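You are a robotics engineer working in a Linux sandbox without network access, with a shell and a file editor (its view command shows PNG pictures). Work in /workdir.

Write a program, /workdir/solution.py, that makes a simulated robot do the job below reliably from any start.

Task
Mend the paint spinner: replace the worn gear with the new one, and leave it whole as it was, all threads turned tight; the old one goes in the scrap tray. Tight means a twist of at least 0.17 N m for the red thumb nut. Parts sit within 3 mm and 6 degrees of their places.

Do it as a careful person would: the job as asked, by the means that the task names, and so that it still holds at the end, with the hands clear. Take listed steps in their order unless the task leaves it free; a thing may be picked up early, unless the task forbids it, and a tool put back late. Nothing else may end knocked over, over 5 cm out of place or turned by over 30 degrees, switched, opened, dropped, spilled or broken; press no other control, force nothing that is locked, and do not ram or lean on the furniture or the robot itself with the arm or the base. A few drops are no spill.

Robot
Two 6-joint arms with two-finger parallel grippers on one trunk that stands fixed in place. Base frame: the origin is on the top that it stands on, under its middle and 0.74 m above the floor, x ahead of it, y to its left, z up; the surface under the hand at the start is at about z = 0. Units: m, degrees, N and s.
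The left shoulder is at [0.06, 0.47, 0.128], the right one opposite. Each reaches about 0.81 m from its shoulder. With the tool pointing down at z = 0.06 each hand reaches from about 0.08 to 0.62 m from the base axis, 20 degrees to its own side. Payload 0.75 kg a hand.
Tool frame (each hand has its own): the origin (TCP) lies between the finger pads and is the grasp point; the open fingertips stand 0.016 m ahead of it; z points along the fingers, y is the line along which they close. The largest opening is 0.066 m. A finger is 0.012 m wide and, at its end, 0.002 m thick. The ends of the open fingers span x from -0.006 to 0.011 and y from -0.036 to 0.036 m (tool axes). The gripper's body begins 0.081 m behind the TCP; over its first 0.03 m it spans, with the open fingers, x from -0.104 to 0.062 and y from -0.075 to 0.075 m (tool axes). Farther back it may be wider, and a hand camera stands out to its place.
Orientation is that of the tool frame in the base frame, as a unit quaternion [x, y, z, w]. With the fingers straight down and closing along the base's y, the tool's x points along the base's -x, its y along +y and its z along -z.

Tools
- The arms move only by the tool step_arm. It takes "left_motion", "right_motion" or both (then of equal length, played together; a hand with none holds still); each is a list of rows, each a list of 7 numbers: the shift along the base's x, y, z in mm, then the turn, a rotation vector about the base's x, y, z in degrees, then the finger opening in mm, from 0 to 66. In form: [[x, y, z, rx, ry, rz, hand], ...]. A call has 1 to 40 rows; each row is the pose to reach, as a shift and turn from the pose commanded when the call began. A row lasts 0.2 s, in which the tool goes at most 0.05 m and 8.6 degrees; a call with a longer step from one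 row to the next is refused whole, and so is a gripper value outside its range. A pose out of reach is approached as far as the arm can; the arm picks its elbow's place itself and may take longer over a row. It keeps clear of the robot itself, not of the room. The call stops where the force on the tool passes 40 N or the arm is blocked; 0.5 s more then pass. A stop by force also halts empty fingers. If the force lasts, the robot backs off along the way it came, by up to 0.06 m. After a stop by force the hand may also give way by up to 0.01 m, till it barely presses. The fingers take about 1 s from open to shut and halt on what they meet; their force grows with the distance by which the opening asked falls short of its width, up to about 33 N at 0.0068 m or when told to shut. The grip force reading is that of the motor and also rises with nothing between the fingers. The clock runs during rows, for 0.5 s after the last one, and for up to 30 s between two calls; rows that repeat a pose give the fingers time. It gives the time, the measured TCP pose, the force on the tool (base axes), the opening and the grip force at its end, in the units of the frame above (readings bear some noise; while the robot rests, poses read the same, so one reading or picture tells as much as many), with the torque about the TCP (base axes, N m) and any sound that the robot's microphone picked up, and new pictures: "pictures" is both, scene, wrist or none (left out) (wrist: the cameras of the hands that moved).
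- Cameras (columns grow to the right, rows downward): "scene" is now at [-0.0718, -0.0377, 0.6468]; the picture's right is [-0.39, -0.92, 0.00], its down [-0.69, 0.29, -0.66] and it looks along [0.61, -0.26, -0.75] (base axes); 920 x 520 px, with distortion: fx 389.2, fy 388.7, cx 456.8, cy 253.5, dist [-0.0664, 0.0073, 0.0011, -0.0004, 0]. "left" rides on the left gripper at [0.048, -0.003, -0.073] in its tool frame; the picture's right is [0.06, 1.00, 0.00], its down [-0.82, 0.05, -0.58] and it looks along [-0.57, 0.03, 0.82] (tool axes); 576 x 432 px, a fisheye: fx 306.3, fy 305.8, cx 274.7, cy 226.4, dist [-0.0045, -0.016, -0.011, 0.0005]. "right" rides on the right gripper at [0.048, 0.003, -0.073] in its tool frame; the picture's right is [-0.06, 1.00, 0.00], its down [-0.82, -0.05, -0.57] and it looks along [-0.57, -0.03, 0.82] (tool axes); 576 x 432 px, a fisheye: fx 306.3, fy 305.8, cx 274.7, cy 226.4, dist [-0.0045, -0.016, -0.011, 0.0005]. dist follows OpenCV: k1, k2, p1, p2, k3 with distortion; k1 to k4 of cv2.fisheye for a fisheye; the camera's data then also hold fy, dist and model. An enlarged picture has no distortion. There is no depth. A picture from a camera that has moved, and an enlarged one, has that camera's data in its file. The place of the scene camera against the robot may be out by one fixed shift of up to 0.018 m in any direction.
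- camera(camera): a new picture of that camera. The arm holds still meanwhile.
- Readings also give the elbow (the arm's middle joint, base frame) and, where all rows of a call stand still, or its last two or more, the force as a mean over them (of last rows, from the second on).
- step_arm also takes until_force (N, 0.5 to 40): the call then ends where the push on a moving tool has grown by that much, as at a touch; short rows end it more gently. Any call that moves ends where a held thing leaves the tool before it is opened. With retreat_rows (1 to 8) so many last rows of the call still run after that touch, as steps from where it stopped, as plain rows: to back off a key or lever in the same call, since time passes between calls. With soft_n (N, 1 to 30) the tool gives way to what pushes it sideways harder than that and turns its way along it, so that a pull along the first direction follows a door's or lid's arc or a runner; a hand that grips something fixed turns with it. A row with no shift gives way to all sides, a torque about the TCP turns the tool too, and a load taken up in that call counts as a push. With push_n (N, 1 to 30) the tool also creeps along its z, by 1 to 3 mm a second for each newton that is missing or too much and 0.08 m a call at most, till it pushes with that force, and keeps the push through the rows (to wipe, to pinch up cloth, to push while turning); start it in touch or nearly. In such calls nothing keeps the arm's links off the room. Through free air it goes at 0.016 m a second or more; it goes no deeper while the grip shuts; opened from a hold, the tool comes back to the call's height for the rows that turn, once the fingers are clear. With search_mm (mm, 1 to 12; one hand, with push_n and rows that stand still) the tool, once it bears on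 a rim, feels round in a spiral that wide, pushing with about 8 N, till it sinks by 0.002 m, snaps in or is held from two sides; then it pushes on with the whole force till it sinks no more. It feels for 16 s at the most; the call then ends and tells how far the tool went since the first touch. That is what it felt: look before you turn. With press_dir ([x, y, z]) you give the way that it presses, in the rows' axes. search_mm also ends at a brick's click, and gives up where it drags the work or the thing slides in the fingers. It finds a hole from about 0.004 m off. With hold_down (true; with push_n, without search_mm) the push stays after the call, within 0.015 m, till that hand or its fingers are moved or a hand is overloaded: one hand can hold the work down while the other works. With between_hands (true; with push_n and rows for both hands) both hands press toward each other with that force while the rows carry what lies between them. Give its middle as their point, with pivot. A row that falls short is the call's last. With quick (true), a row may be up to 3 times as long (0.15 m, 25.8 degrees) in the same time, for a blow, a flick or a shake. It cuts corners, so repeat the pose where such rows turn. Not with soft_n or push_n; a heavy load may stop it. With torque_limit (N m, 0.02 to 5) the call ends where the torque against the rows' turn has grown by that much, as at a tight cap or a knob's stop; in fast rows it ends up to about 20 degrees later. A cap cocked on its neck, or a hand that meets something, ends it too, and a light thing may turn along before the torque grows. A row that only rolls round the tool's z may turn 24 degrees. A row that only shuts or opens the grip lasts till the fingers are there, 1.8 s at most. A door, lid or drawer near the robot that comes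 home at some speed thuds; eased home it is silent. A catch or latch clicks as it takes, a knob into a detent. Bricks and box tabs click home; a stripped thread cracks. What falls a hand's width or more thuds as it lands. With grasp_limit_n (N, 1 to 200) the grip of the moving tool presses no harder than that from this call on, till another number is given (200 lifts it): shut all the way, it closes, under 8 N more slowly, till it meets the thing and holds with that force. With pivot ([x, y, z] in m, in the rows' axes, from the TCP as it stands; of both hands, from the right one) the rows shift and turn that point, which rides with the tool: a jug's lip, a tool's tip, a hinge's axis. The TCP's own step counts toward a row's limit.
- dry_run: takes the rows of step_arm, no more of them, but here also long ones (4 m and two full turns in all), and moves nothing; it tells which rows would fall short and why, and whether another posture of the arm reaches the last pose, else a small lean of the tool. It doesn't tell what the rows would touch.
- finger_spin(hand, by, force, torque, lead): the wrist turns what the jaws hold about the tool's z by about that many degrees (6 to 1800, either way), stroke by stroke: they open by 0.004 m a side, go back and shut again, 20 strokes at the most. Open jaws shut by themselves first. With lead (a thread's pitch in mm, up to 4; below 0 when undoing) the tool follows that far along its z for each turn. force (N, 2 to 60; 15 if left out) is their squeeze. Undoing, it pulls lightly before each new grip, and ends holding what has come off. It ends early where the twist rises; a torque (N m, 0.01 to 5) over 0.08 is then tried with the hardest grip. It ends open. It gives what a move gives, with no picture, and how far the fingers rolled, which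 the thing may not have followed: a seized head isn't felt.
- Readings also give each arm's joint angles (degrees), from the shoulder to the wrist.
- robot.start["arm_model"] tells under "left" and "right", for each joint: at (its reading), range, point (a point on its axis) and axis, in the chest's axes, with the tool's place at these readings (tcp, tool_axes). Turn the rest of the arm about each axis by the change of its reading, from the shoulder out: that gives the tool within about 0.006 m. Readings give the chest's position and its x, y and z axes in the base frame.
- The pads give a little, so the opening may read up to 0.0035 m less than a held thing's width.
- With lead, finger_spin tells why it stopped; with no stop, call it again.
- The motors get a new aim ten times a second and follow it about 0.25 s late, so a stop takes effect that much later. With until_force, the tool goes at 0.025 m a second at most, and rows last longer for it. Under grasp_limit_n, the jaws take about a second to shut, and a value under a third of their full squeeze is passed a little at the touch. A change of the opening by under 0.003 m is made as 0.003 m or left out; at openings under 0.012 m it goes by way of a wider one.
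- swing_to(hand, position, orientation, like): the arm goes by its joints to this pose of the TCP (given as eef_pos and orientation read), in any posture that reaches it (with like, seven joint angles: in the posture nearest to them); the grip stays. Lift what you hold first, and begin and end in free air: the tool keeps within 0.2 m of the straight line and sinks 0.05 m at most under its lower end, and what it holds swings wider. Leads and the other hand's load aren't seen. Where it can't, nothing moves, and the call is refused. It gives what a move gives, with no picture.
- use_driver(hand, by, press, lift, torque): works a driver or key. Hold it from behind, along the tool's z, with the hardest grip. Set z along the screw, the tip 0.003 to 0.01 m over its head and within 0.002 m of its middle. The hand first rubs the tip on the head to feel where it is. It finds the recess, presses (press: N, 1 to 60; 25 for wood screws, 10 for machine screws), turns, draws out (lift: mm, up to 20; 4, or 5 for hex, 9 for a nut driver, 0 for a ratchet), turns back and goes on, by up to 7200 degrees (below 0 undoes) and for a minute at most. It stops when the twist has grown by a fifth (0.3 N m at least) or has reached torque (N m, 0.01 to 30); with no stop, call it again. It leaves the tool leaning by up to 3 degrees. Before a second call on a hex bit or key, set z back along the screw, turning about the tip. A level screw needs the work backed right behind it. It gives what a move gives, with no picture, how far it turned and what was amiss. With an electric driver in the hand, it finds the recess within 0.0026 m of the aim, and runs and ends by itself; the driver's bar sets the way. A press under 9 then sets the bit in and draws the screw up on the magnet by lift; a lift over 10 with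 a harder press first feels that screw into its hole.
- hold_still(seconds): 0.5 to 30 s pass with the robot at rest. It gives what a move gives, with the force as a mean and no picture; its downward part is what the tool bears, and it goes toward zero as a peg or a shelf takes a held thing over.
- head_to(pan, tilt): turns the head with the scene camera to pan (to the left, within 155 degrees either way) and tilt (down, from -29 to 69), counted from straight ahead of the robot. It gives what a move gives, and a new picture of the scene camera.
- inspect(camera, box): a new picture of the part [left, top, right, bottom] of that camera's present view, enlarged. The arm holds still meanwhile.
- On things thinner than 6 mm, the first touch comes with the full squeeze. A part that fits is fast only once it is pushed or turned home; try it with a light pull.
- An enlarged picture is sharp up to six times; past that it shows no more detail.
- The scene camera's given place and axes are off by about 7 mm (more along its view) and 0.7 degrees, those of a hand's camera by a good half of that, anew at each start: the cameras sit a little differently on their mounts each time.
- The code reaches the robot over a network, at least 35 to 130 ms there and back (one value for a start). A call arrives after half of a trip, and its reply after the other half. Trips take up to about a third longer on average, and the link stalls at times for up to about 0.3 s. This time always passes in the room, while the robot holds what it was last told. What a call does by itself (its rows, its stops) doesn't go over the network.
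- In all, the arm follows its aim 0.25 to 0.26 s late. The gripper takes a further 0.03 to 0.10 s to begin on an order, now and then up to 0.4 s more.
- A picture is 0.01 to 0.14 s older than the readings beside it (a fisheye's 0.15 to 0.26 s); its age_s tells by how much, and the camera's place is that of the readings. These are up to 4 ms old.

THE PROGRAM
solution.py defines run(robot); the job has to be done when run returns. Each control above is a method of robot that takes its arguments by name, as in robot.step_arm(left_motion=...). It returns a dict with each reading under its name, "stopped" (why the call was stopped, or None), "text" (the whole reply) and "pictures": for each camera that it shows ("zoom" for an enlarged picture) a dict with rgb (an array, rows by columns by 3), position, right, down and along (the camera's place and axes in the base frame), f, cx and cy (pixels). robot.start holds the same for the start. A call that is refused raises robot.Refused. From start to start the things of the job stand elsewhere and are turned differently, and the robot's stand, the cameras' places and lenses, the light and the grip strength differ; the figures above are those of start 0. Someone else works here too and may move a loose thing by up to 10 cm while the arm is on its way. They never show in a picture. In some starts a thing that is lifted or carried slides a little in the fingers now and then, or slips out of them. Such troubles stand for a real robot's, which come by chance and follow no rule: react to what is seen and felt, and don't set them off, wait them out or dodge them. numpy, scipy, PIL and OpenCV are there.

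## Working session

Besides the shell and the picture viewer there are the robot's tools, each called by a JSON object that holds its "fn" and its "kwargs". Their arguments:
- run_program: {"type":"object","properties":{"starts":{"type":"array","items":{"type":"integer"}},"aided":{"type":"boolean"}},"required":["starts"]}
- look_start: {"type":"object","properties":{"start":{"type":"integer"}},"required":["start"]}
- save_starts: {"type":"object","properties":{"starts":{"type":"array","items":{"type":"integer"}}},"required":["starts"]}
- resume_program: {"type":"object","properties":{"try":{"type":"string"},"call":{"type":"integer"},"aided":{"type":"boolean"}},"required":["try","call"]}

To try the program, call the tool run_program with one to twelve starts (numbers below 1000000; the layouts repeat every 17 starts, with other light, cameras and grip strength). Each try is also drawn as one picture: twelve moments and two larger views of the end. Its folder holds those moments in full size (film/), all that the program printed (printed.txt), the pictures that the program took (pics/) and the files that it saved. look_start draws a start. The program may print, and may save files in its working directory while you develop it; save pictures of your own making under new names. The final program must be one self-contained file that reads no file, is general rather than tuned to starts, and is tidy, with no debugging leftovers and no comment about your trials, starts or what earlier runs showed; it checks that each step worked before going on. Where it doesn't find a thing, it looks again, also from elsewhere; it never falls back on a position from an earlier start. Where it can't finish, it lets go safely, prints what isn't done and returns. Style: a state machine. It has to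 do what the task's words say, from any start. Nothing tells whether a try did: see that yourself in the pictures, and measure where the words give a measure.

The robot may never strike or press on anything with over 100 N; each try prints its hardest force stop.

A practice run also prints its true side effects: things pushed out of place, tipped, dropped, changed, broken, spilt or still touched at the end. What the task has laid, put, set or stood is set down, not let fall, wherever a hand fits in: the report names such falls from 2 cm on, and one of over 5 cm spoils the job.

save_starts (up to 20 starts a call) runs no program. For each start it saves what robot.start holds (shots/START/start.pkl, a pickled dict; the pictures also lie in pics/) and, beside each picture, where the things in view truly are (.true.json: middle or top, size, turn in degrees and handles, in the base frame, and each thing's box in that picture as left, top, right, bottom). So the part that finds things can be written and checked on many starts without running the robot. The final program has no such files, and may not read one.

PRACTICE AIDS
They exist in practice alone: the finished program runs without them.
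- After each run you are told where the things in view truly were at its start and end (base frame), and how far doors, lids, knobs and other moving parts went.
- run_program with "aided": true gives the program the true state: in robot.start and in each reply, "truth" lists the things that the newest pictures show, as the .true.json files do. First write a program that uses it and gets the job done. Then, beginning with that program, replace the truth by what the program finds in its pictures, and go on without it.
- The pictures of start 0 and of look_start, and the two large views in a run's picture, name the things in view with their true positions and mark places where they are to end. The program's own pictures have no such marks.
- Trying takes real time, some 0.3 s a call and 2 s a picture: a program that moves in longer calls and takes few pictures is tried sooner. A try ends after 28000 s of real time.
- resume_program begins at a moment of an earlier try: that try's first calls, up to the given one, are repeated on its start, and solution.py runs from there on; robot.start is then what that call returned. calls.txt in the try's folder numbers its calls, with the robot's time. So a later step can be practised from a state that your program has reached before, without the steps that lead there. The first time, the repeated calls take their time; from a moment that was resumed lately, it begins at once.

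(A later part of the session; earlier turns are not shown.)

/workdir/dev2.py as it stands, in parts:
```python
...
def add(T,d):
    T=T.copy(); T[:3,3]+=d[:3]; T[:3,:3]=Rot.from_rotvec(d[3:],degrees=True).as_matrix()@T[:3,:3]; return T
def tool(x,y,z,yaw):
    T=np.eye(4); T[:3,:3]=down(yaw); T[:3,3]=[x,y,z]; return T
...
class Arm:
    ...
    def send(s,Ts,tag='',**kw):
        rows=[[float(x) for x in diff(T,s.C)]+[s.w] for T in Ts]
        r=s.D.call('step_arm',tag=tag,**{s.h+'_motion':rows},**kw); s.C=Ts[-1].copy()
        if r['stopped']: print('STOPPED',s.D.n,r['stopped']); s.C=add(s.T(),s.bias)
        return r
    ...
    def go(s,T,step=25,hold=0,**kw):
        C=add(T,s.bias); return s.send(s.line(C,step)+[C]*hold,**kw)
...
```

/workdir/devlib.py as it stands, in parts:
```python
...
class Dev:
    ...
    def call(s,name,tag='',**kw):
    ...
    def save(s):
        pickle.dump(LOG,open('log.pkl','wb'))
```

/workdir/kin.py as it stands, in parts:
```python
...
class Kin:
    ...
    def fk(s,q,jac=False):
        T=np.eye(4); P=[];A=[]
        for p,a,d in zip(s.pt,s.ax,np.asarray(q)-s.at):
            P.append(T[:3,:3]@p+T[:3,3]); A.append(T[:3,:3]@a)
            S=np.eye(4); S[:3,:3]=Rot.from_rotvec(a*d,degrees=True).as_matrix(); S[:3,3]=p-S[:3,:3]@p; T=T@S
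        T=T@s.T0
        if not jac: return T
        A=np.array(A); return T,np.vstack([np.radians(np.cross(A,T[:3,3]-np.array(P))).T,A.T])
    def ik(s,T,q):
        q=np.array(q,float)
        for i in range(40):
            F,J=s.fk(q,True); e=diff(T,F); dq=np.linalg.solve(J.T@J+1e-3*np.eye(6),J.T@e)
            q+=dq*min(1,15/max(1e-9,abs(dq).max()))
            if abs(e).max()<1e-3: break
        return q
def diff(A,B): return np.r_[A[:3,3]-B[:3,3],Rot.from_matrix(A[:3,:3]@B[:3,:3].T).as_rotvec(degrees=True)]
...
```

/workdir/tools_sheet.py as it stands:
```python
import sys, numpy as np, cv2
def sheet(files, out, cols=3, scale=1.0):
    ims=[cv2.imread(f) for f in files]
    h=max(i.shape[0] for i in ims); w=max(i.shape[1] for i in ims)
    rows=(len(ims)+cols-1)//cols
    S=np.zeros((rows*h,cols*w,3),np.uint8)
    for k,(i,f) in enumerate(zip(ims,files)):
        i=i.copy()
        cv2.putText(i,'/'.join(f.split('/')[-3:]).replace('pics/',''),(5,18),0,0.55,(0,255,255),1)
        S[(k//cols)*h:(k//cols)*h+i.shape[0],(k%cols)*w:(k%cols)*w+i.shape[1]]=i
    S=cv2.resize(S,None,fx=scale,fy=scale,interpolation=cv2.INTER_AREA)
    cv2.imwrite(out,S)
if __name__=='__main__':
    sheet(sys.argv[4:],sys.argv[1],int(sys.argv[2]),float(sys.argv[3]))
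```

```bash
cd /workdir; cat runs/009_start0/printed.txt | cut -c1-170 | head -52; ls runs/009_start0/pics/*.png | xargs -n1 basename | tr '\n' ' '
```

```text
lift 81 127.0 [297.9 -77.8 127.3] cmd-read [-1.56  0.18  8.15  0.84 -0.62  0.21] F [0.7, -1.1, -4.5] T [0.07, -0.12, -0.04] w 0.0237 19.0 None
t 21.457252025604248
roll -130 q7 -22.5 82 128.8 [298.1 -77.5 130. ] cmd-read [-1.76 -0.12  5.45  0.49 -0.35 -0.51] F [1.6, 2.0, -2.7] T [0.06, -0.1, 0.08] w 0.0237 18.5 None
   truth red thumb nut ([0.298, -0.075, 0.112], 33.0, 4, [0.104, 0.12])
above 85 132.3 [134.6 -18.7  37.3] cmd-read [-4.6  -1.3  -7.3  -0.87  0.6   0.43] F [1.1, 0.3, 3.4] T [-0.09, 0.08, 0.06] w 0.0237 18.6 None
down 87 133.2 [134.7 -18.1  34.2] cmd-read [-4.7  -1.9  -7.2  -0.79  0.52  0.43] F [0.6, 0.7, 3.8] T [-0.1, 0.06, 0.03] w 0.0237 18.4 None
down 88 134.1 [134.5 -18.5  31.1] cmd-read [-4.5  -1.5  -7.1  -0.87  0.6   0.43] F [0.7, 1.9, 2.1] T [-0.1, 0.09, 0.04] w 0.0237 18.7 None
down 89 134.9 [134.4 -18.7  28.2] cmd-read [-4.4  -1.3  -7.2  -0.87  0.6   0.43] F [0.2, 1.0, 4.2] T [-0.12, 0.06, 0.07] w 0.0237 18.4 None
down 90 135.7 [134.1 -18.7  24.3] cmd-read [-4.1  -1.3  -6.3  -0.71  0.59  0.43] F [0.7, -0.8, 5.5] T [-0.09, 0.08, 0.06] w 0.0237 18.9 None
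down 91 136.5 [134.3 -18.4  24. ] cmd-read [-4.3  -1.6  -9.   -0.87  0.6   0.27] F [1.4, 3.4, 8.7] T [-0.16, 0.1, 0.07] w 0.0236 18.3 None
   truth red thumb nut ([0.134, -0.014, 0.007], 36.0, 1, [0.0, 0.014])
grip 93 137.6 [133.9 -19.5  20.1] cmd-read [-3.9  -0.5  -5.1  -0.7   0.76  0.27] F [0.7, 2.8, 1.3] T [-0.06, 0.07, -0.03] w 0.0437 0.0 None
   truth red thumb nut ([0.134, -0.014, 0.007], 36.0, 0, [0.0, 0.014])
t 64.7452654838562
settle 98 [-1.68 -2.22 -2.44 -0.29  0.31 -0.01]
settle 99 [ 0.12 -0.62  1.46 -0.07  0.05 -0.09]
settle 104 [ 1.66  1.93  1.16  0.23 -0.3   0.07]
settle 105 [ 0.26 -0.37 -0.54 -0.07  0.05 -0.09]
grip 106 157.1 [297.9 -78.   83. ] cmd-read [-1.42  0.29 -0.56 -0.09  0.1   0.14] F [2.3, 3.3, 0.5] T [0.01, 0.08, 0.08] w 0.0315 22.8 None
CHECKPOINT plat 108
t 126.82659888267517
lift 109 160.3 [296.4 -79.6 121.1] cmd-read [ 0.08  1.89 11.34  1.32 -0.5  -0.12] F [0.5, 1.6, -6.4] T [0.15, 0.03, 0.05] w 0.0315 22.5 None
   truth grey platter ([0.297, -0.078, 0.108], -95.0, 3, [0.094, 0.123])
   truth paint spinner base ([0.298, -0.077, 0.049], -97.0, 0, [0.008, 0.089])
above 112 164.4 [  82.5 -220.5   42.9] cmd-read [-2.5   0.5  -8.9  -0.86  0.76  0.52] F [0.9, 0.7, 1.2] T [-0.12, 0.1, 0.02] w 0.0315 22.8 None
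down 114 165.3 [  82.5 -219.7   40.1] cmd-read [-2.5  -0.3  -9.1  -0.94  0.85  0.52] F [0.6, 0.9, 1.4] T [-0.1, 0.03, 0.02] w 0.0315 22.9 None
   truth grey platter ([0.082, -0.218, 0.028], -91.0, 1, [0.016, 0.039])
grip 116 166.4 [  82.7 -219.9   39.7] cmd-read [-2.7  -0.1  -8.7  -0.94  0.85  0.52] F [0.4, 1.9, 3.2] T [-0.13, 0.08, -0.09] w 0.0505 0.1 None
   truth grey platter ([0.083, -0.218, 0.01], -91.0, 0, [0.0, 0.02])
t 182.77319192886353
{'paint spinner base': {'name': 'paint spinner base', 'centre': [0.298, -0.077, 0.049], 'size': [0.16, 0.16, 0.081], 'yaw': -97.0, 'tilt': 0, 'foot_top_z': [0.008, 0.089]
CHECKPOINT open 127
t 207.1688711643219
101_zoom.png 106_zoom.png 109_right.png 116_right.png 119_right.png 120_zoom.png 125_right.png 126_zoom.png 127_scene.png 128_zoom.png 133_right.png 134_zoom.png 136_right.png 139_right.png 141_right.png 145_right.png 146_zoom.png 147_zoom.png 150_right.png 151_zoom.png 154_right.png 155_zoom.png 
```

```bash
cd /workdir; P=runs/009_start0/pics; python tools_sheet.py view/a.png 3 0.8 $P/{106_zoom,116_right,120_zoom,126_zoom,133_right,136_right}.png;  python tools_sheet.py view/b.png 2 1 $P/{150_right,151_zoom,154_right,155_zoom}.png
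```

```text
(no output)
```

View /workdir/view/a.png

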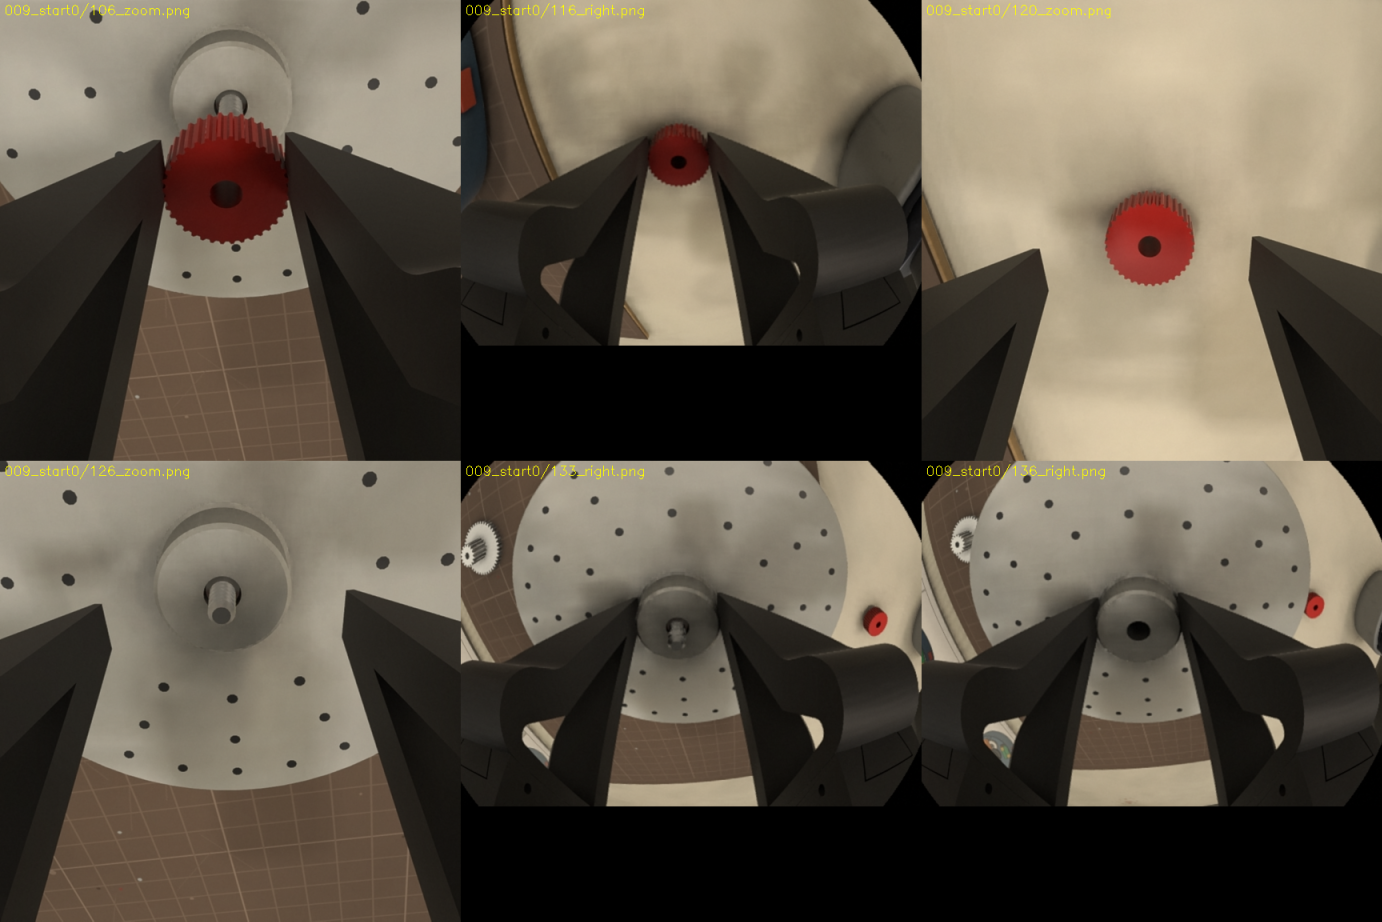

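View /workdir/view/b.png

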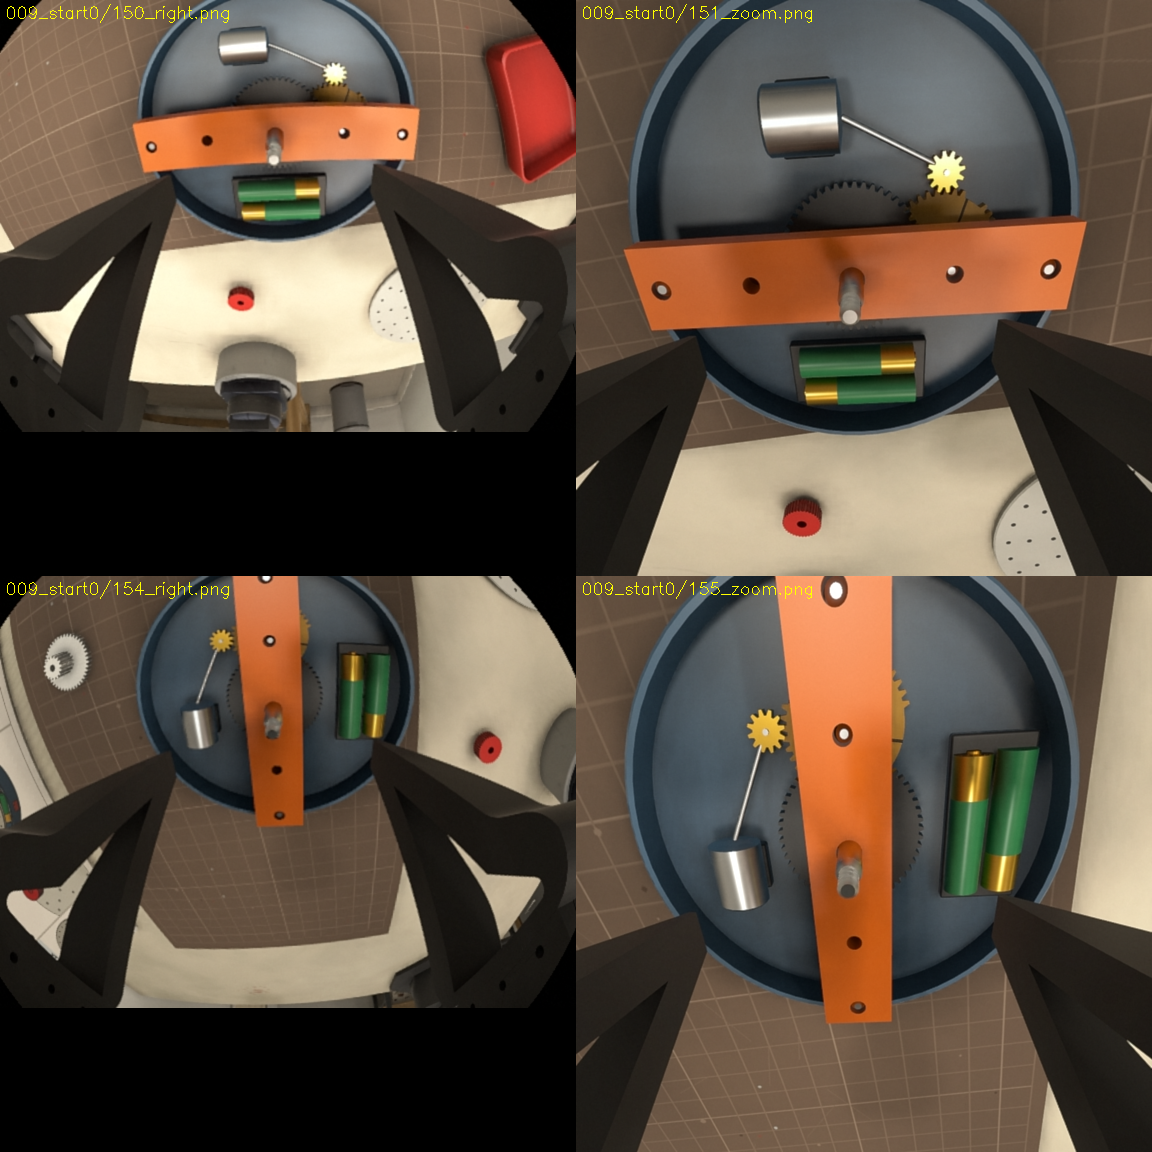

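View /workdir/runs/009_start0/pics/147_zoom.png

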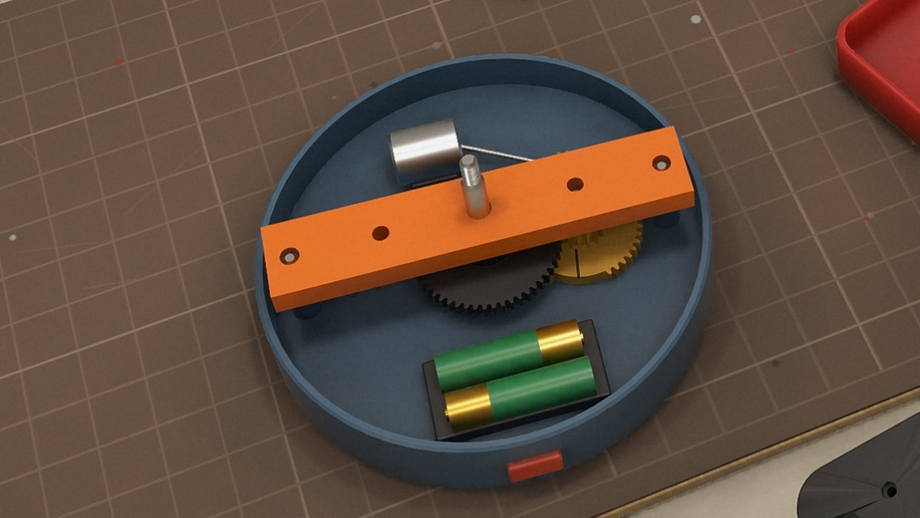

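```bash
cd /workdir; cat > e8.py <<'EOF'
def run(robot):
    D=Dev(robot); R=Arm(D,'right',robot.start); L=Arm(D,'left',robot.start)
    out=[]
    def swing(A,T):
        r=D.call('swing_to',hand=A.h,position=[float(x) for x in T[:3,3]/1000],orientation=[float(x) for x in Rot.from_matrix(T[:3,:3]).as_quat()]); A.C=T.copy(); print('swing',r['clock'],diff(A.T(),T),r['stopped'])
    def goq(A,q,n=1,hold=0,tag=''):
        q0=A.K.ik(A.C,A.q())
        A.send([A.K.fk(q0+(q-q0)*k/n) for k in range(1,n+1)]+[A.K.fk(q)]*hold)
        out.append((A.h,tag,q.copy(),A.q(),D.last[A.h+'_ft_force'])); return q-A.q()
    swing(L,tool(250,300,200,150))
    for A,ps in ((R,((300,-80,160),(380,-30,140),(100,-220,80),(120,0,80))),(L,((350,30,150),))):
        if A is L: R.go(tool(250,-300,200,-120))
        for i,p in enumerate(ps):
            T=tool(*p,-100 if A is R else 100)
            if i==0: swing(A,T)
            else: A.go(tool(p[0],p[1],140,-100)); A.go(T)
            q=A.K.ik(T,A.q()); u=np.array([1,1,-1,1,1,1.])
            goq(A,q-2*u,2); a=goq(A,q,3,tag='up'); goq(A,q+2*u,2); b=goq(A,q,3,tag='dn')
            print(p,'q',q,'band',(a-b)/2*u,'mid',(a+b)/2)
            if i==0:
                for k in range(1,13): e=goq(A,q-0.1*k*u,tag='fine'); print('  ',e-b)
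                for k in range(0,4): e=goq(A,q-1.2*u+(a-b)+0.15*k*u,tag='rev'); print('  r',e-a)
    pickle.dump(out,open('out.pkl','wb'))
    D.save()
EOF
cat devlib.py kin.py cam.py dev2.py e8.py > solution.py
```

```text
(no output)
```

{"fn": "run_program", "kwargs": {"starts": [0,3,6,10], "aided": true}}

```text
start 0: the program ran to its end; ended at 67 s after 62 calls; force stops 0; side effects: none; picture: runs/010_start0/film.png
truly, at the start (base frame, m): paint spinner base middle [0.298, -0.077, 0.049], turned -97.0 degrees; new gear middle [0.44, -0.135, 0.019], turned -151.0 degrees; grey platter middle [0.298, -0.077, 0.068], turned -97.0 degrees; red thumb nut middle [0.298, -0.077, 0.085], turned -97.0 degrees; spinner scrap top [0.303, -0.295, 0.012], turned -70.0 degrees; scrap tray middle [0.303, -0.295, 0.021], turned -70.0 degrees; brown work board middle [0.35, -0.132, 0.004], turned -90.0 degrees; leaflet middle [0.627, -0.014, 0.133], turned -92.0 degrees
truly, at the end (base frame, m): paint spinner base middle [0.298, -0.077, 0.049], turned -97.0 degrees; new gear middle [0.44, -0.135, 0.019], turned -151.0 degrees; orange gear bridge middle [0.298, -0.077, 0.053], turned -97.0 degrees; grey platter middle [0.298, -0.077, 0.068], turned -97.0 degrees; red thumb nut middle [0.298, -0.077, 0.085], turned -97.0 degrees; spinner scrap top [0.303, -0.295, 0.012], turned -70.0 degrees; scrap tray middle [0.303, -0.295, 0.021], turned -70.0 degrees; brown work board middle [0.35, -0.132, 0.004], turned -90.0 degrees; leaflet middle [0.627, -0.014, 0.133], turned -92.0 degrees
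swing 1.6 [ 1.4   1.1  -4.5   0.74  0.99  0.2 ] None
swing 3.0 [-2.1  -4.2  -8.3  -1.38  0.93 -0.39] None
(300, -80, 160) q [ 58.38  20.2   75.39  -0.02  84.45 -21.66] band [ 0.38  0.6   0.26  0.06 -0.    0.09] mid [-0.06 -1.03 -0.73  0.13  0.15 -0.02]
   [ 0.15 -0.09  0.08 -0.09 -0.09  0.15]
   [ 0.07 -0.18  0.19 -0.19 -0.21  0.07]
   [ 0.07 -0.23  0.27 -0.29 -0.34  0.07]
   [ 0.23 -0.04  0.12 -0.38 -0.12  0.07]
   [ 0.17 -0.05  0.1  -0.41 -0.33  0.16]
   [ 0.25 -0.17  0.23 -0.5  -0.44  0.24]
   [ 0.19 -0.22  0.41 -0.09 -0.23  0.12]
   [ 0.09 -0.18  0.53 -0.16 -0.39  0.01]
   [ 0.05 -0.27  0.64 -0.26 -0.5  -0.02]
   [ 0.31 -0.19  0.46 -0.35 -0.5   0.24]
   [ 0.27 -0.24  0.5  -0.19 -0.55  0.25]
   [ 0.19 -0.13  0.33 -0.   -0.44  0.04]
  r [ 0.13 -0.15  0.33 -0.19 -0.24  0.  ]
  r [ 0.03 -0.08  0.28  0.07 -0.15  0.14]
  r [ 0.04  0.17 -0.02  0.18 -0.06  0.07]
  r [-0.11  0.3  -0.1   0.32  0.04 -0.08]
(380, -30, 140) q [ 53.97  42.2   42.14  -0.02  95.7  -26.08] band [0.15 1.04 0.82 0.37 0.52 0.18] mid [-0.04 -1.4  -0.41  0.17 -0.12 -0.  ]
(100, -220, 80) q [ 80.88 -12.01 132.91   0.    59.14   0.84] band [0.48 0.31 0.39 0.01 0.08 0.35] mid [-0.01 -0.41 -0.46 -0.01 -0.18  0.05]
(120, 0, 80) q [82.71 26.61 80.8   0.   72.63  2.67] band [0.29 0.83 0.51 0.2  0.21 0.35] mid [-0.09 -1.23 -0.49  0.2  -0.1  -0.09]
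swing 49.9 [  0.5    4.5  -10.     1.21   1.08   0.87] None
(350, 30, 150) q [ 56.62  36.84  49.82  -0.02  93.38 -23.44] band [0.23 0.97 0.6  0.15 0.3  0.4 ] mid [-0.03 -1.27 -0.76 -0.03  0.13 -0.01]
   [-0.1   0.18 -0.16  0.19  0.03 -0.02]
   [-0.21  0.18 -0.17  0.23  0.01 -0.12]
   [-0.11 -0.02  0.11 -0.   -0.24  0.06]
   [-0.07  0.29 -0.21 -0.04  0.26  0.11]
   [-0.02  0.13  0.01 -0.03  0.07  0.16]
   [-0.08  0.18 -0.14 -0.2   0.2   0.17]
   [-0.18  0.09  0.06  0.09  0.12  0.08]
   [-0.04  0.06  0.09 -0.08  0.16  0.22]
   [-0.09 -0.02  0.17 -0.16 -0.3   0.17]
   [-0.11 -0.05  0.22  0.09 -0.05  0.16]
   [-0.2  -0.05  0.27  0.13 -0.11  0.17]
   [-0.07 -0.2   0.45  0.   -0.35  0.21]
  r [-0.11 -0.14  0.33 -0.19 -0.12 -0.07]
  r [ 0.03 -0.06  0.24 -0.04  0.05 -0.1 ]
  r [ 0.02 -0.34  0.55 -0.09 -0.5  -0.11]
  r [ 0.07 -0.27  0.51  0.09 -0.27 -0.06]

start 3: the program ran to its end; ended at 68 s after 62 calls; force stops 0; side effects: none; picture: runs/010_start3/film.png
truly, at the start (base frame, m): paint spinner base middle [0.397, -0.027, 0.049], turned -92.0 degrees; new gear middle [0.4, -0.162, 0.019], turned -78.0 degrees; grey platter middle [0.397, -0.027, 0.068], turned -92.0 degrees; red thumb nut middle [0.397, -0.027, 0.085], turned -92.0 degrees; spinner scrap top [0.37, -0.279, 0.012], turned -88.0 degrees; brown work board middle [0.342, -0.005, 0.004], turned -88.0 degrees; scrap tray middle [0.37, -0.279, 0.021], turned -88.0 degrees; leaflet middle [0.621, -0.047, 0.133], turned -90.0 degrees
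truly, at the end (base frame, m): paint spinner base middle [0.397, -0.027, 0.049], turned -92.0 degrees; new gear middle [0.4, -0.162, 0.019], turned -78.0 degrees; orange gear bridge middle [0.397, -0.027, 0.053], turned -92.0 degrees; grey platter middle [0.397, -0.027, 0.068], turned -92.0 degrees; red thumb nut middle [0.397, -0.027, 0.085], turned -92.0 degrees; worn gear middle [0.395, -0.061, 0.036], turned -92.0 degrees; spinner scrap top [0.37, -0.279, 0.012], turned -88.0 degrees; brown work board middle [0.342, -0.005, 0.004], turned -88.0 degrees; scrap tray middle [0.37, -0.279, 0.021], turned -88.0 degrees; leaflet middle [0.621, -0.047, 0.133], turned -90.0 degrees
swing 2.5 [ 0.   -0.6  -4.4   0.82  0.85  0.2 ] None
swing 4.0 [-1.3  -3.8  -8.   -1.07  0.74 -0.55] None
(300, -80, 160) q [ 58.4   20.22  75.34  -0.02  84.5  -21.65] band [0.34 0.7  0.32 0.15 0.05 0.28] mid [-0.02 -1.02 -0.64  0.07  0.07  0.11]
   [ 0.1   0.01 -0.06 -0.09 -0.06  0.1 ]
   [ 0.18 -0.15  0.16 -0.19 -0.21  0.18]
   [ 0.09 -0.19  0.22  0.08 -0.33  0.04]
   [ 0.12  0.02 -0.13  0.02  0.18 -0.02]
   [ 0.11  0.01 -0.09 -0.08  0.05 -0.03]
   [ 0.04  0.01 -0.15  0.07  0.05 -0.13]
   [ 0.07 -0.13  0.01 -0.02 -0.07 -0.17]
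   [ 0.07 -0.01  0.02 -0.05 -0.08 -0.11]
   [ 0.08 -0.14  0.19  0.07 -0.29 -0.2 ]
   [ 0.15 -0.27  0.36 -0.02 -0.42 -0.13]
   [ 0.09  0.16 -0.19 -0.06  0.17 -0.2 ]
   [ 0.12  0.13 -0.09 -0.01  0.09 -0.19]
  r [ 0.06 -0.09  0.09 -0.12 -0.2  -0.23]
  r [-0.11  0.03 -0.12  0.03  0.02 -0.33]
  r [-0.19  0.02 -0.1   0.1  -0.06 -0.4 ]
  r [-0.25  0.09 -0.2   0.25  0.12 -0.46]
(380, -30, 140) q [ 53.98  42.24  42.05  -0.02  95.76 -26.07] band [0.14 0.89 0.59 0.16 0.32 0.24] mid [-0.1  -1.2  -0.87  0.06 -0.01 -0.16]
(100, -220, 80) q [ 80.91 -12.   132.86  -0.    59.2    0.86] band [0.33 0.56 0.55 0.19 0.17 0.52] mid [-0.11 -0.46 -0.49  0.08 -0.02 -0.09]
(120, 0, 80) q [82.72 26.63 80.74  0.   72.69  2.67] band [0.31 0.77 0.7  0.16 0.43 0.42] mid [ 0.07 -0.94 -0.87  0.06  0.19 -0.09]
swing 50.3 [  0.1    4.8  -10.2    1.38   0.93   0.55] None
(350, 30, 150) q [ 56.61  36.82  49.84  -0.02  93.39 -23.43] band [0.13 0.85 0.46 0.32 0.24 0.43] mid [-0.02 -1.52 -0.24  0.13 -0.19  0.04]
   [-0.12 -0.14  0.21  0.01 -0.2  -0.03]
   [-0.13 -0.07  0.27  0.13 -0.14  0.04]
   [-0.15 -0.03  0.25  0.1  -0.04  0.03]
   [-0.2   0.24 -0.25  0.18  0.28  0.15]
   [-0.13  0.3  -0.45  0.08  0.32  0.14]
   [-0.19  0.32 -0.5   0.23  0.3   0.16]
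   [-0.27  0.26 -0.28  0.17  0.15  0.09]
   [-0.19  0.31 -0.41  0.11  0.24  0.17]
   [-0.3   0.3  -0.44  0.18  0.36  0.06]
   [-0.23  0.25 -0.4   0.08  0.28  0.13]
   [-0.22  0.34 -0.45  0.05  0.37  0.14]
   [-0.18  0.25 -0.36 -0.05  0.26  0.18]
  r [-0.17  0.27 -0.72 -0.24  0.77 -0.06]
  r [-0.06  0.43 -0.84 -0.36  0.37 -0.36]
  r [ 0.1   0.44 -0.76 -0.25  0.31 -0.2 ]
  r [ 0.16  0.49 -0.77 -0.04  0.65 -0.3 ]

start 6: the program ran to its end; ended at 64 s after 62 calls; force stops 0; side effects: none; picture: runs/010_start6/film.png
truly, at the start (base frame, m): paint spinner base middle [0.277, -0.009, 0.049], turned -58.0 degrees; new gear middle [0.416, -0.181, 0.019], turned -28.0 degrees; grey platter middle [0.277, -0.009, 0.068], turned -58.0 degrees; red thumb nut middle [0.277, -0.009, 0.085], turned -58.0 degrees; spinner scrap top [0.36, -0.306, 0.012], turned -88.0 degrees; brown work board middle [0.332, -0.032, 0.004], turned -88.0 degrees; scrap tray middle [0.36, -0.306, 0.021], turned -88.0 degrees; leaflet middle [0.62, -0.07, 0.133], turned -91.0 degrees
truly, at the end (base frame, m): paint spinner base middle [0.277, -0.009, 0.049], turned -58.0 degrees; new gear middle [0.416, -0.181, 0.019], turned -28.0 degrees; grey platter middle [0.277, -0.009, 0.068], turned -58.0 degrees; red thumb nut middle [0.277, -0.009, 0.085], turned -58.0 degrees; worn gear middle [0.295, -0.038, 0.036], turned -58.0 degrees; spinner scrap top [0.36, -0.306, 0.012], turned -88.0 degrees; brown work board middle [0.332, -0.032, 0.004], turned -88.0 degrees; scrap tray middle [0.36, -0.306, 0.021], turned -88.0 degrees; leaflet middle [0.62, -0.07, 0.133], turned -91.0 degrees
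swing 1.9 [-0.9  -1.5  -4.3   0.68  0.77 -0.27] None
swing 3.6 [-1.5  -4.8  -8.5  -1.54  0.95 -0.71] None
(300, -80, 160) q [ 58.39  20.18  75.41  -0.01  84.45 -21.66] band [0.22 0.74 0.68 0.21 0.35 0.35] mid [ 0.09 -0.97 -0.91 -0.13  0.22  0.12]
   [-0.06  0.16 -0.26  0.08  0.18 -0.01]
   [-0.1   0.07 -0.17 -0.01  0.08 -0.05]
   [-0.15 -0.02 -0.06  0.14 -0.01 -0.2 ]
   [-0.05 -0.09  0.12  0.05 -0.21 -0.03]
   [ 0.01  0.12  0.05  0.06 -0.12 -0.06]
   [-0.01  0.09  0.1  -0.04 -0.24 -0.07]
   [ 0.01  0.22 -0.13  0.08  0.05 -0.17]
   [ 0.09  0.08  0.01 -0.01 -0.05 -0.09]
   [-0.07  0.04 -0.08  0.1   0.27  0.13]
   [-0.07 -0.02 -0.05  0.19  0.02  0.27]
   [-0.17 -0.15  0.13  0.35 -0.09  0.14]
   [-0.14 -0.17  0.15  0.28 -0.07  0.17]
  r [-0.13 -0.16  0.16  0.02 -0.14 -0.37]
  r [-0.06  0.01  0.04  0.06 -0.   -0.19]
  r [ 0.07 -0.2   0.44 -0.07 -0.56 -0.11]
  r [ 0.03  0.    0.26  0.07 -0.43 -0.15]
(380, -30, 140) q [ 53.97  42.18  42.19  -0.01  95.68 -26.08] band [0.07 0.72 0.22 0.21 0.1  0.05] mid [ 0.02 -1.55 -0.19  0.07 -0.1  -0.08]
(100, -220, 80) q [ 80.89 -12.02 132.92   0.    59.15   0.85] band [0.3  0.45 0.57 0.05 0.24 0.44] mid [ 0.2  -0.47 -0.33  0.05 -0.29  0.11]
(120, 0, 80) q [82.71 26.6  80.82  0.01 72.63  2.67] band [0.19 0.83 0.75 0.29 0.22 0.23] mid [-0.06 -0.89 -0.89 -0.07  0.19 -0.15]
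swing 48.1 [ 0.    4.   -9.5   1.24  0.76  0.55] None
(350, 30, 150) q [ 56.61  36.84  49.84  -0.02  93.38 -23.44] band [0.29 1.12 0.99 0.16 0.36 0.3 ] mid [ 0.08 -1.36 -0.55 -0.07  0.08 -0.06]
   [-0.1  -0.15  0.14  0.16 -0.04  0.07]
   [ 0.02  0.02 -0.08  0.07 -0.1   0.19]
   [-0.09 -0.1   0.1   0.19 -0.32  0.16]
   [ 0.08 -0.16  0.1   0.09 -0.37  0.17]
   [ 0.05 -0.22  0.19  0.   -0.49  0.31]
   [ 0.02  0.42 -0.62 -0.09  0.4   0.28]
   [-0.06  0.43 -0.72 -0.08  0.37  0.2 ]
   [ 0.12  0.31 -0.55 -0.17  0.22  0.38]
   [ 0.07  0.26 -0.49 -0.16  0.08  0.33]
   [ 0.03  0.15 -0.33 -0.26 -0.07  0.29]
   [-0.01  0.28 -0.38  0.13  0.22  0.27]
   [-0.14  0.2  -0.32  0.14  0.1   0.23]
  r [-0.14 -0.29  1.01  0.14 -0.74  0.24]
  r [ 0.03 -0.86  1.77 -0.06 -1.15  0.24]
  r [-0.04 -0.78  1.67  0.12 -0.88  0.17]
  r [ 0.03 -0.71  1.57 -0.05 -0.97  0.3 ]

start 10: the program ran to its end; ended at 65 s after 62 calls; force stops 0; side effects: none; picture: runs/010_start10/film.png
truly, at the start (base frame, m): paint spinner base middle [0.271, -0.068, 0.049], turned -88.0 degrees; new gear middle [0.429, -0.192, 0.019], turned -115.0 degrees; orange gear bridge middle [0.271, -0.068, 0.053], turned -88.0 degrees; grey platter middle [0.271, -0.068, 0.068], turned -88.0 degrees; red thumb nut middle [0.271, -0.068, 0.085], turned -88.0 degrees; spinner scrap top [0.363, -0.376, 0.012], turned -87.0 degrees; scrap tray middle [0.363, -0.376, 0.021], turned -87.0 degrees
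truly, at the end (base frame, m): paint spinner base middle [0.271, -0.068, 0.049], turned -88.0 degrees; new gear middle [0.429, -0.192, 0.019], turned -115.0 degrees; orange gear bridge middle [0.271, -0.068, 0.053], turned -88.0 degrees; grey platter middle [0.271, -0.068, 0.068], turned -88.0 degrees; red thumb nut middle [0.271, -0.068, 0.085], turned -88.0 degrees; spinner scrap top [0.363, -0.376, 0.012], turned -87.0 degrees; brown work board middle [0.328, -0.103, 0.004], turned -87.0 degrees; scrap tray middle [0.363, -0.376, 0.021], turned -87.0 degrees; leaflet middle [0.623, -0.054, 0.133], turned -91.0 degrees
swing 1.6 [ 0.8  -0.1  -3.6   0.76  0.63 -0.13] None
swing 3.3 [-2.2  -3.9  -7.9  -1.15  0.83 -0.55] None
(300, -80, 160) q [ 58.38  20.2   75.41  -0.01  84.43 -21.66] band [ 0.28  0.82  0.41  0.14 -0.02  0.43] mid [-0.16 -1.29 -0.29  0.12 -0.22 -0.24]
   [ 0.1   0.07 -0.01 -0.16 -0.02  0.11]
   [ 0.04 -0.01  0.1  -0.26 -0.14  0.04]
   [ 0.    0.56 -0.7  -0.07  0.49 -0.02]
   [ 0.08  0.5  -0.66 -0.16  0.41  0.05]
   [ 0.16  0.42 -0.5  -0.26  0.23  0.13]
   [ 0.19  0.3  -0.37 -0.13  0.05  0.54]
   [ 0.14  0.31 -0.38 -0.19  0.07  0.49]
   [ 0.2   0.56 -0.69 -0.15  0.46  0.36]
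   [ 0.16  0.44 -0.51 -0.06  0.13  0.3 ]
   [ 0.15  0.42 -0.52 -0.16  0.05  0.29]
   [ 0.28  0.34 -0.45 -0.26 -0.03  0.33]
   [ 0.19  0.52 -0.55 -0.18  0.33  0.31]
  r [ 0.14  0.23 -0.5  -0.07  0.54  0.24]
  r [ 0.11  0.08 -0.33  0.11  0.41  0.21]
  r [ 0.12 -0.   -0.2  -0.21  0.18  0.29]
  r [ 0.17  0.   -0.16 -0.06  0.28  0.41]
(380, -30, 140) q [ 53.96  42.2   42.18  -0.02  95.67 -26.08] band [0.16 0.96 0.48 0.16 0.14 0.25] mid [-0.05 -1.24 -0.84  0.07  0.    0.06]
(100, -220, 80) q [ 80.89 -11.98 132.92   0.    59.11   0.84] band [0.25 0.43 0.45 0.28 0.12 0.27] mid [ 0.02 -0.38 -0.63 -0.02  0.12  0.05]
(120, 0, 80) q [82.71 26.63 80.8   0.   72.62  2.67] band [0.16 0.9  0.56 0.07 0.24 0.3 ] mid [ 0.16 -1.32 -0.17 -0.18 -0.38  0.07]
swing 48.6 [-0.8   3.8  -9.8   1.15  0.83  0.55] None
(350, 30, 150) q [ 56.6   36.85  49.84  -0.02  93.36 -23.44] band [0.19 0.99 0.86 0.13 0.49 0.32] mid [ 0.02 -1.26 -0.77  0.1   0.15  0.08]
   [-0.1   0.02 -0.04 -0.06  0.02  0.06]
   [-0.21  0.29 -0.35  0.19  0.35 -0.03]
   [-0.16  0.14 -0.19  0.09  0.23  0.01]
   [-0.11  0.19 -0.29 -0.    0.19  0.07]
   [-0.08  0.08 -0.11 -0.13 -0.1   0.09]
   [-0.13  0.1  -0.17  0.01  0.26  0.14]
   [-0.14  0.09 -0.13 -0.08  0.13  0.13]
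   [-0.04  0.01 -0.03 -0.18  0.01  0.23]
   [-0.13  0.48 -0.69  0.1   0.58  0.14]
   [-0.12  0.38 -0.6   0.11  0.46  0.16]
   [-0.07  0.33 -0.45 -0.09  0.31  0.12]
   [-0.04  0.3  -0.53 -0.08  0.28  0.15]
  r [-0.01  0.03  0.03 -0.21 -0.45 -0.3 ]
  r [ 0.04  0.04  0.06 -0.06 -0.34 -0.25]
  r [ 0.06 -0.07  0.26 -0.09 -0.48 -0.23]
  r [-0.01 -0.    0.23  0.05 -0.37 -0.3 ]
```

```bash
cd /workdir; grep -h -E "swing|band" runs/010*/printed.txt | cut -c1-200; head -19 runs/010_start0/printed.txt; ls -l --time-style=full-iso runs/010*/log.pkl
```

```text
swing 1.6 [ 1.4   1.1  -4.5   0.74  0.99  0.2 ] None
swing 3.0 [-2.1  -4.2  -8.3  -1.38  0.93 -0.39] None
(300, -80, 160) q [ 58.38  20.2   75.39  -0.02  84.45 -21.66] band [ 0.38  0.6   0.26  0.06 -0.    0.09] mid [-0.06 -1.03 -0.73  0.13  0.15 -0.02]
(380, -30, 140) q [ 53.97  42.2   42.14  -0.02  95.7  -26.08] band [0.15 1.04 0.82 0.37 0.52 0.18] mid [-0.04 -1.4  -0.41  0.17 -0.12 -0.  ]
(100, -220, 80) q [ 80.88 -12.01 132.91   0.    59.14   0.84] band [0.48 0.31 0.39 0.01 0.08 0.35] mid [-0.01 -0.41 -0.46 -0.01 -0.18  0.05]
(120, 0, 80) q [82.71 26.61 80.8   0.   72.63  2.67] band [0.29 0.83 0.51 0.2  0.21 0.35] mid [-0.09 -1.23 -0.49  0.2  -0.1  -0.09]
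swing 49.9 [  0.5    4.5  -10.     1.21   1.08   0.87] None
(350, 30, 150) q [ 56.62  36.84  49.82  -0.02  93.38 -23.44] band [0.23 0.97 0.6  0.15 0.3  0.4 ] mid [-0.03 -1.27 -0.76 -0.03  0.13 -0.01]
swing 1.6 [ 0.8  -0.1  -3.6   0.76  0.63 -0.13] None
swing 3.3 [-2.2  -3.9  -7.9  -1.15  0.83 -0.55] None
(300, -80, 160) q [ 58.38  20.2   75.41  -0.01  84.43 -21.66] band [ 0.28  0.82  0.41  0.14 -0.02  0.43] mid [-0.16 -1.29 -0.29  0.12 -0.22 -0.24]
(380, -30, 140) q [ 53.96  42.2   42.18  -0.02  95.67 -26.08] band [0.16 0.96 0.48 0.16 0.14 0.25] mid [-0.05 -1.24 -0.84  0.07  0.    0.06]
(100, -220, 80) q [ 80.89 -11.98 132.92   0.    59.11   0.84] band [0.25 0.43 0.45 0.28 0.12 0.27] mid [ 0.02 -0.38 -0.63 -0.02  0.12  0.05]
(120, 0, 80) q [82.71 26.63 80.8   0.   72.62  2.67] band [0.16 0.9  0.56 0.07 0.24 0.3 ] mid [ 0.16 -1.32 -0.17 -0.18 -0.38  0.07]
swing 48.6 [-0.8   3.8  -9.8   1.15  0.83  0.55] None
(350, 30, 150) q [ 56.6   36.85  49.84  -0.02  93.36 -23.44] band [0.19 0.99 0.86 0.13 0.49 0.32] mid [ 0.02 -1.26 -0.77  0.1   0.15  0.08]
swing 2.5 [ 0.   -0.6  -4.4   0.82  0.85  0.2 ] None
swing 4.0 [-1.3  -3.8  -8.   -1.07  0.74 -0.55] None
(300, -80, 160) q [ 58.4   20.22  75.34  -0.02  84.5  -21.65] band [0.34 0.7  0.32 0.15 0.05 0.28] mid [-0.02 -1.02 -0.64  0.07  0.07  0.11]
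(380, -30, 140) q [ 53.98  42.24  42.05  -0.02  95.76 -26.07] band [0.14 0.89 0.59 0.16 0.32 0.24] mid [-0.1  -1.2  -0.87  0.06 -0.01 -0.16]
(100, -220, 80) q [ 80.91 -12.   132.86  -0.    59.2    0.86] band [0.33 0.56 0.55 0.19 0.17 0.52] mid [-0.11 -0.46 -0.49  0.08 -0.02 -0.09]
(120, 0, 80) q [82.72 26.63 80.74  0.   72.69  2.67] band [0.31 0.77 0.7  0.16 0.43 0.42] mid [ 0.07 -0.94 -0.87  0.06  0.19 -0.09]
swing 50.3 [  0.1    4.8  -10.2    1.38   0.93   0.55] None
(350, 30, 150) q [ 56.61  36.82  49.84  -0.02  93.39 -23.43] band [0.13 0.85 0.46 0.32 0.24 0.43] mid [-0.02 -1.52 -0.24  0.13 -0.19  0.04]
swing 1.9 [-0.9  -1.5  -4.3   0.68  0.77 -0.27] None
swing 3.6 [-1.5  -4.8  -8.5  -1.54  0.95 -0.71] None
(300, -80, 160) q [ 58.39  20.18  75.41  -0.01  84.45 -21.66] band [0.22 0.74 0.68 0.21 0.35 0.35] mid [ 0.09 -0.97 -0.91 -0.13  0.22  0.12]
(380, -30, 140) q [ 53.97  42.18  42.19  -0.01  95.68 -26.08] band [0.07 0.72 0.22 0.21 0.1  0.05] mid [ 0.02 -1.55 -0.19  0.07 -0.1  -0.08]
(100, -220, 80) q [ 80.89 -12.02 132.92   0.    59.15   0.85] band [0.3  0.45 0.57 0.05 0.24 0.44] mid [ 0.2  -0.47 -0.33  0.05 -0.29  0.11]
(120, 0, 80) q [82.71 26.6  80.82  0.01 72.63  2.67] band [0.19 0.83 0.75 0.29 0.22 0.23] mid [-0.06 -0.89 -0.89 -0.07  0.19 -0.15]
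swing 48.1 [ 0.    4.   -9.5   1.24  0.76  0.55] None
(350, 30, 150) q [ 56.61  36.84  49.84  -0.02  93.38 -23.44] band [0.29 1.12 0.99 0.16 0.36 0.3 ] mid [ 0.08 -1.36 -0.55 -0.07  0.08 -0.06]
swing 1.6 [ 1.4   1.1  -4.5   0.74  0.99  0.2 ] None
swing 3.0 [-2.1  -4.2  -8.3  -1.38  0.93 -0.39] None
(300, -80, 160) q [ 58.38  20.2   75.39  -0.02  84.45 -21.66] band [ 0.38  0.6   0.26  0.06 -0.    0.09] mid [-0.06 -1.03 -0.73  0.13  0.15 -0.02]
   [ 0.15 -0.09  0.08 -0.09 -0.09  0.15]
   [ 0.07 -0.18  0.19 -0.19 -0.21  0.07]
   [ 0.07 -0.23  0.27 -0.29 -0.34  0.07]
   [ 0.23 -0.04  0.12 -0.38 -0.12  0.07]
   [ 0.17 -0.05  0.1  -0.41 -0.33  0.16]
   [ 0.25 -0.17  0.23 -0.5  -0.44  0.24]
   [ 0.19 -0.22  0.41 -0.09 -0.23  0.12]
   [ 0.09 -0.18  0.53 -0.16 -0.39  0.01]
   [ 0.05 -0.27  0.64 -0.26 -0.5  -0.02]
   [ 0.31 -0.19  0.46 -0.35 -0.5   0.24]
   [ 0.27 -0.24  0.5  -0.19 -0.55  0.25]
   [ 0.19 -0.13  0.33 -0.   -0.44  0.04]
  r [ 0.13 -0.15  0.33 -0.19 -0.24  0.  ]
  r [ 0.03 -0.08  0.28  0.07 -0.15  0.14]
  r [ 0.04  0.17 -0.02  0.18 -0.06  0.07]
  r [-0.11  0.3  -0.1   0.32  0.04 -0.08]
-rw-r--r-- 1 agent agent 198510 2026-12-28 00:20:39.422147714 +0000 runs/010_start0/log.pkl
-rw-r--r-- 1 agent agent 207420 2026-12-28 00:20:35.450058468 +0000 runs/010_start10/log.pkl
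-rw-r--r-- 1 agent agent 198278 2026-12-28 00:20:42.443490978 +0000 runs/010_start3/log.pkl
-rw-r--r-- 1 agent agent 198609 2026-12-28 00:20:34.332458216 +0000 runs/010_start6/log.pkl
```

```bash
cd /workdir; cat > dev3.py <<'EOF'
class Arm2(Arm):
    def __init__(s,D,h,st):
        Arm.__init__(s,D,h,st); s.play=np.zeros(6); s.bias=np.zeros(6); s.goal=s.T(); s.qg=s.q()
    def reach(s,q): return np.linalg.norm(s.K.fk(q)[:2,3]-s.K.pt[1][:2])/1000
    def band(s,q): return np.array([.28,1.7*s.reach(q),.5,.17,.22,.35])
    def sag(s,q): return np.array([0,3.1*s.reach(q)-.35,.55,0,0,0])
    def aim(s,T,extra=0):
        q=s.K.ik(add(T,s.bias),s.qg); s.play=np.clip(s.play+(q-s.qg)/0.12,-1,1); s.qg=q; s.goal=T
        return s.K.fk(q-s.sag(q)+s.band(q)*s.play+extra)
    def swing(s,T):
        C=s.aim(T)
        s.D.call('swing_to',hand=s.h,position=[float(x) for x in C[:3,3]/1000],orientation=[float(x) for x in Rot.from_matrix(C[:3,:3]).as_quat()]); s.C=C
    def rows(s,T,step):
        d=diff(T,s.goal); n=max(1,int(np.ceil(max(np.linalg.norm(d[:3])/step,np.linalg.norm(d[3:])/6.5)))); G=s.goal
        return [s.aim(add(G,d*k/n)) for k in range(1,n+1)]
    def go(s,T,step=25,hold=0,**kw):
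        L=s.rows(T,step); return s.send(L+[L[-1]]*hold,**kw)
    def dither(s,n=8,top=2.2):
        q=s.qg; s.play[:]=0; b=s.band(q)
        return [s.K.fk(q-s.sag(q)+(b*0.8+(top-0.8)*np.array([.3,.45,.4,.3,.3,.35])*(1-i/n))*(-1)**i) for i in range(n)]+[s.K.fk(q-s.sag(q))]
    def settle(s,T,tol=1.0,it=3,step=25,n=8,quiet=False):
        for k in range(it):
            s.send(s.rows(T,step)+s.dither(n))
            e=diff(T,s.T()); s.bias=s.bias+0.6*e
            if not quiet: print('settle',s.D.n,e)
            if np.linalg.norm(e[:2])<tol and abs(e[2])<1.5*tol and abs(e[3:]).max()<0.6: break
        return e
    def show(s,tag=''):
        r=s.D.last; h=s.h
        print(tag,s.D.n,r['clock'],s.T()[:3,3],'err',diff(s.T(),s.goal),'F',r[h+'_ft_force'],'T',r[h+'_wrist_torque'],'w',r[h+'_width'],r[h+'_gripper_force'],r['stopped'])
EOF
cat > e9.py <<'EOF'
def run(robot):
    D=Dev(robot); R=Arm2(D,'right',robot.start); L=Arm2(D,'left',robot.start)
    L.swing(tool(250,300,200,150)); rng=np.random.default_rng(1); out={}
    R.swing(tool(300,-80,160,-100))
    for p in ((290,-80,135),(310,-20,135)):
        T0=tool(*p,-100); R.settle(T0,quiet=True)
        for k in range(12):
            T=add(T0,np.r_[rng.uniform(-5,5,3),0,0,0])
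            R.go(add(T,np.r_[0,0,15,0,0,0])); R.go(T,step=5,hold=1); out.setdefault((p,'glide'),[]).append(diff(R.T(),T))
            n=(6,10)[k%2]
            e=R.settle(T,it=1,n=n,quiet=True); out.setdefault((p,'dither',n),[]).append(-e)
            A=R.T()
            if k%4<2:
                R.go(add(T,np.r_[0,0,-6,0,0,0]),step=2); out.setdefault((p,'down glide'),[]).append(diff(R.T(),A)-[0,0,-6,0,0,0])
            else:
                q=R.qg; b=R.band(q); qa=R.q()
                R.send([R.K.fk(q-R.sag(q)+np.array([0,b[1]+0.25*i,0,0,0,0])) for i in (1,2,3)])
                qb=qa.copy(); qb[1]=R.q()[1]
                out.setdefault((p,'down shoulder'),[]).append(np.r_[diff(R.T(),R.K.fk(qb))[:2],R.T()[2,3]-A[2,3],R.q()[1]-qa[1],0,0])
    pickle.dump(out,open('out.pkl','wb'))
EOF
cat devlib.py kin.py cam.py dev2.py dev3.py e9.py > solution.py
```

```text
(no output)
```

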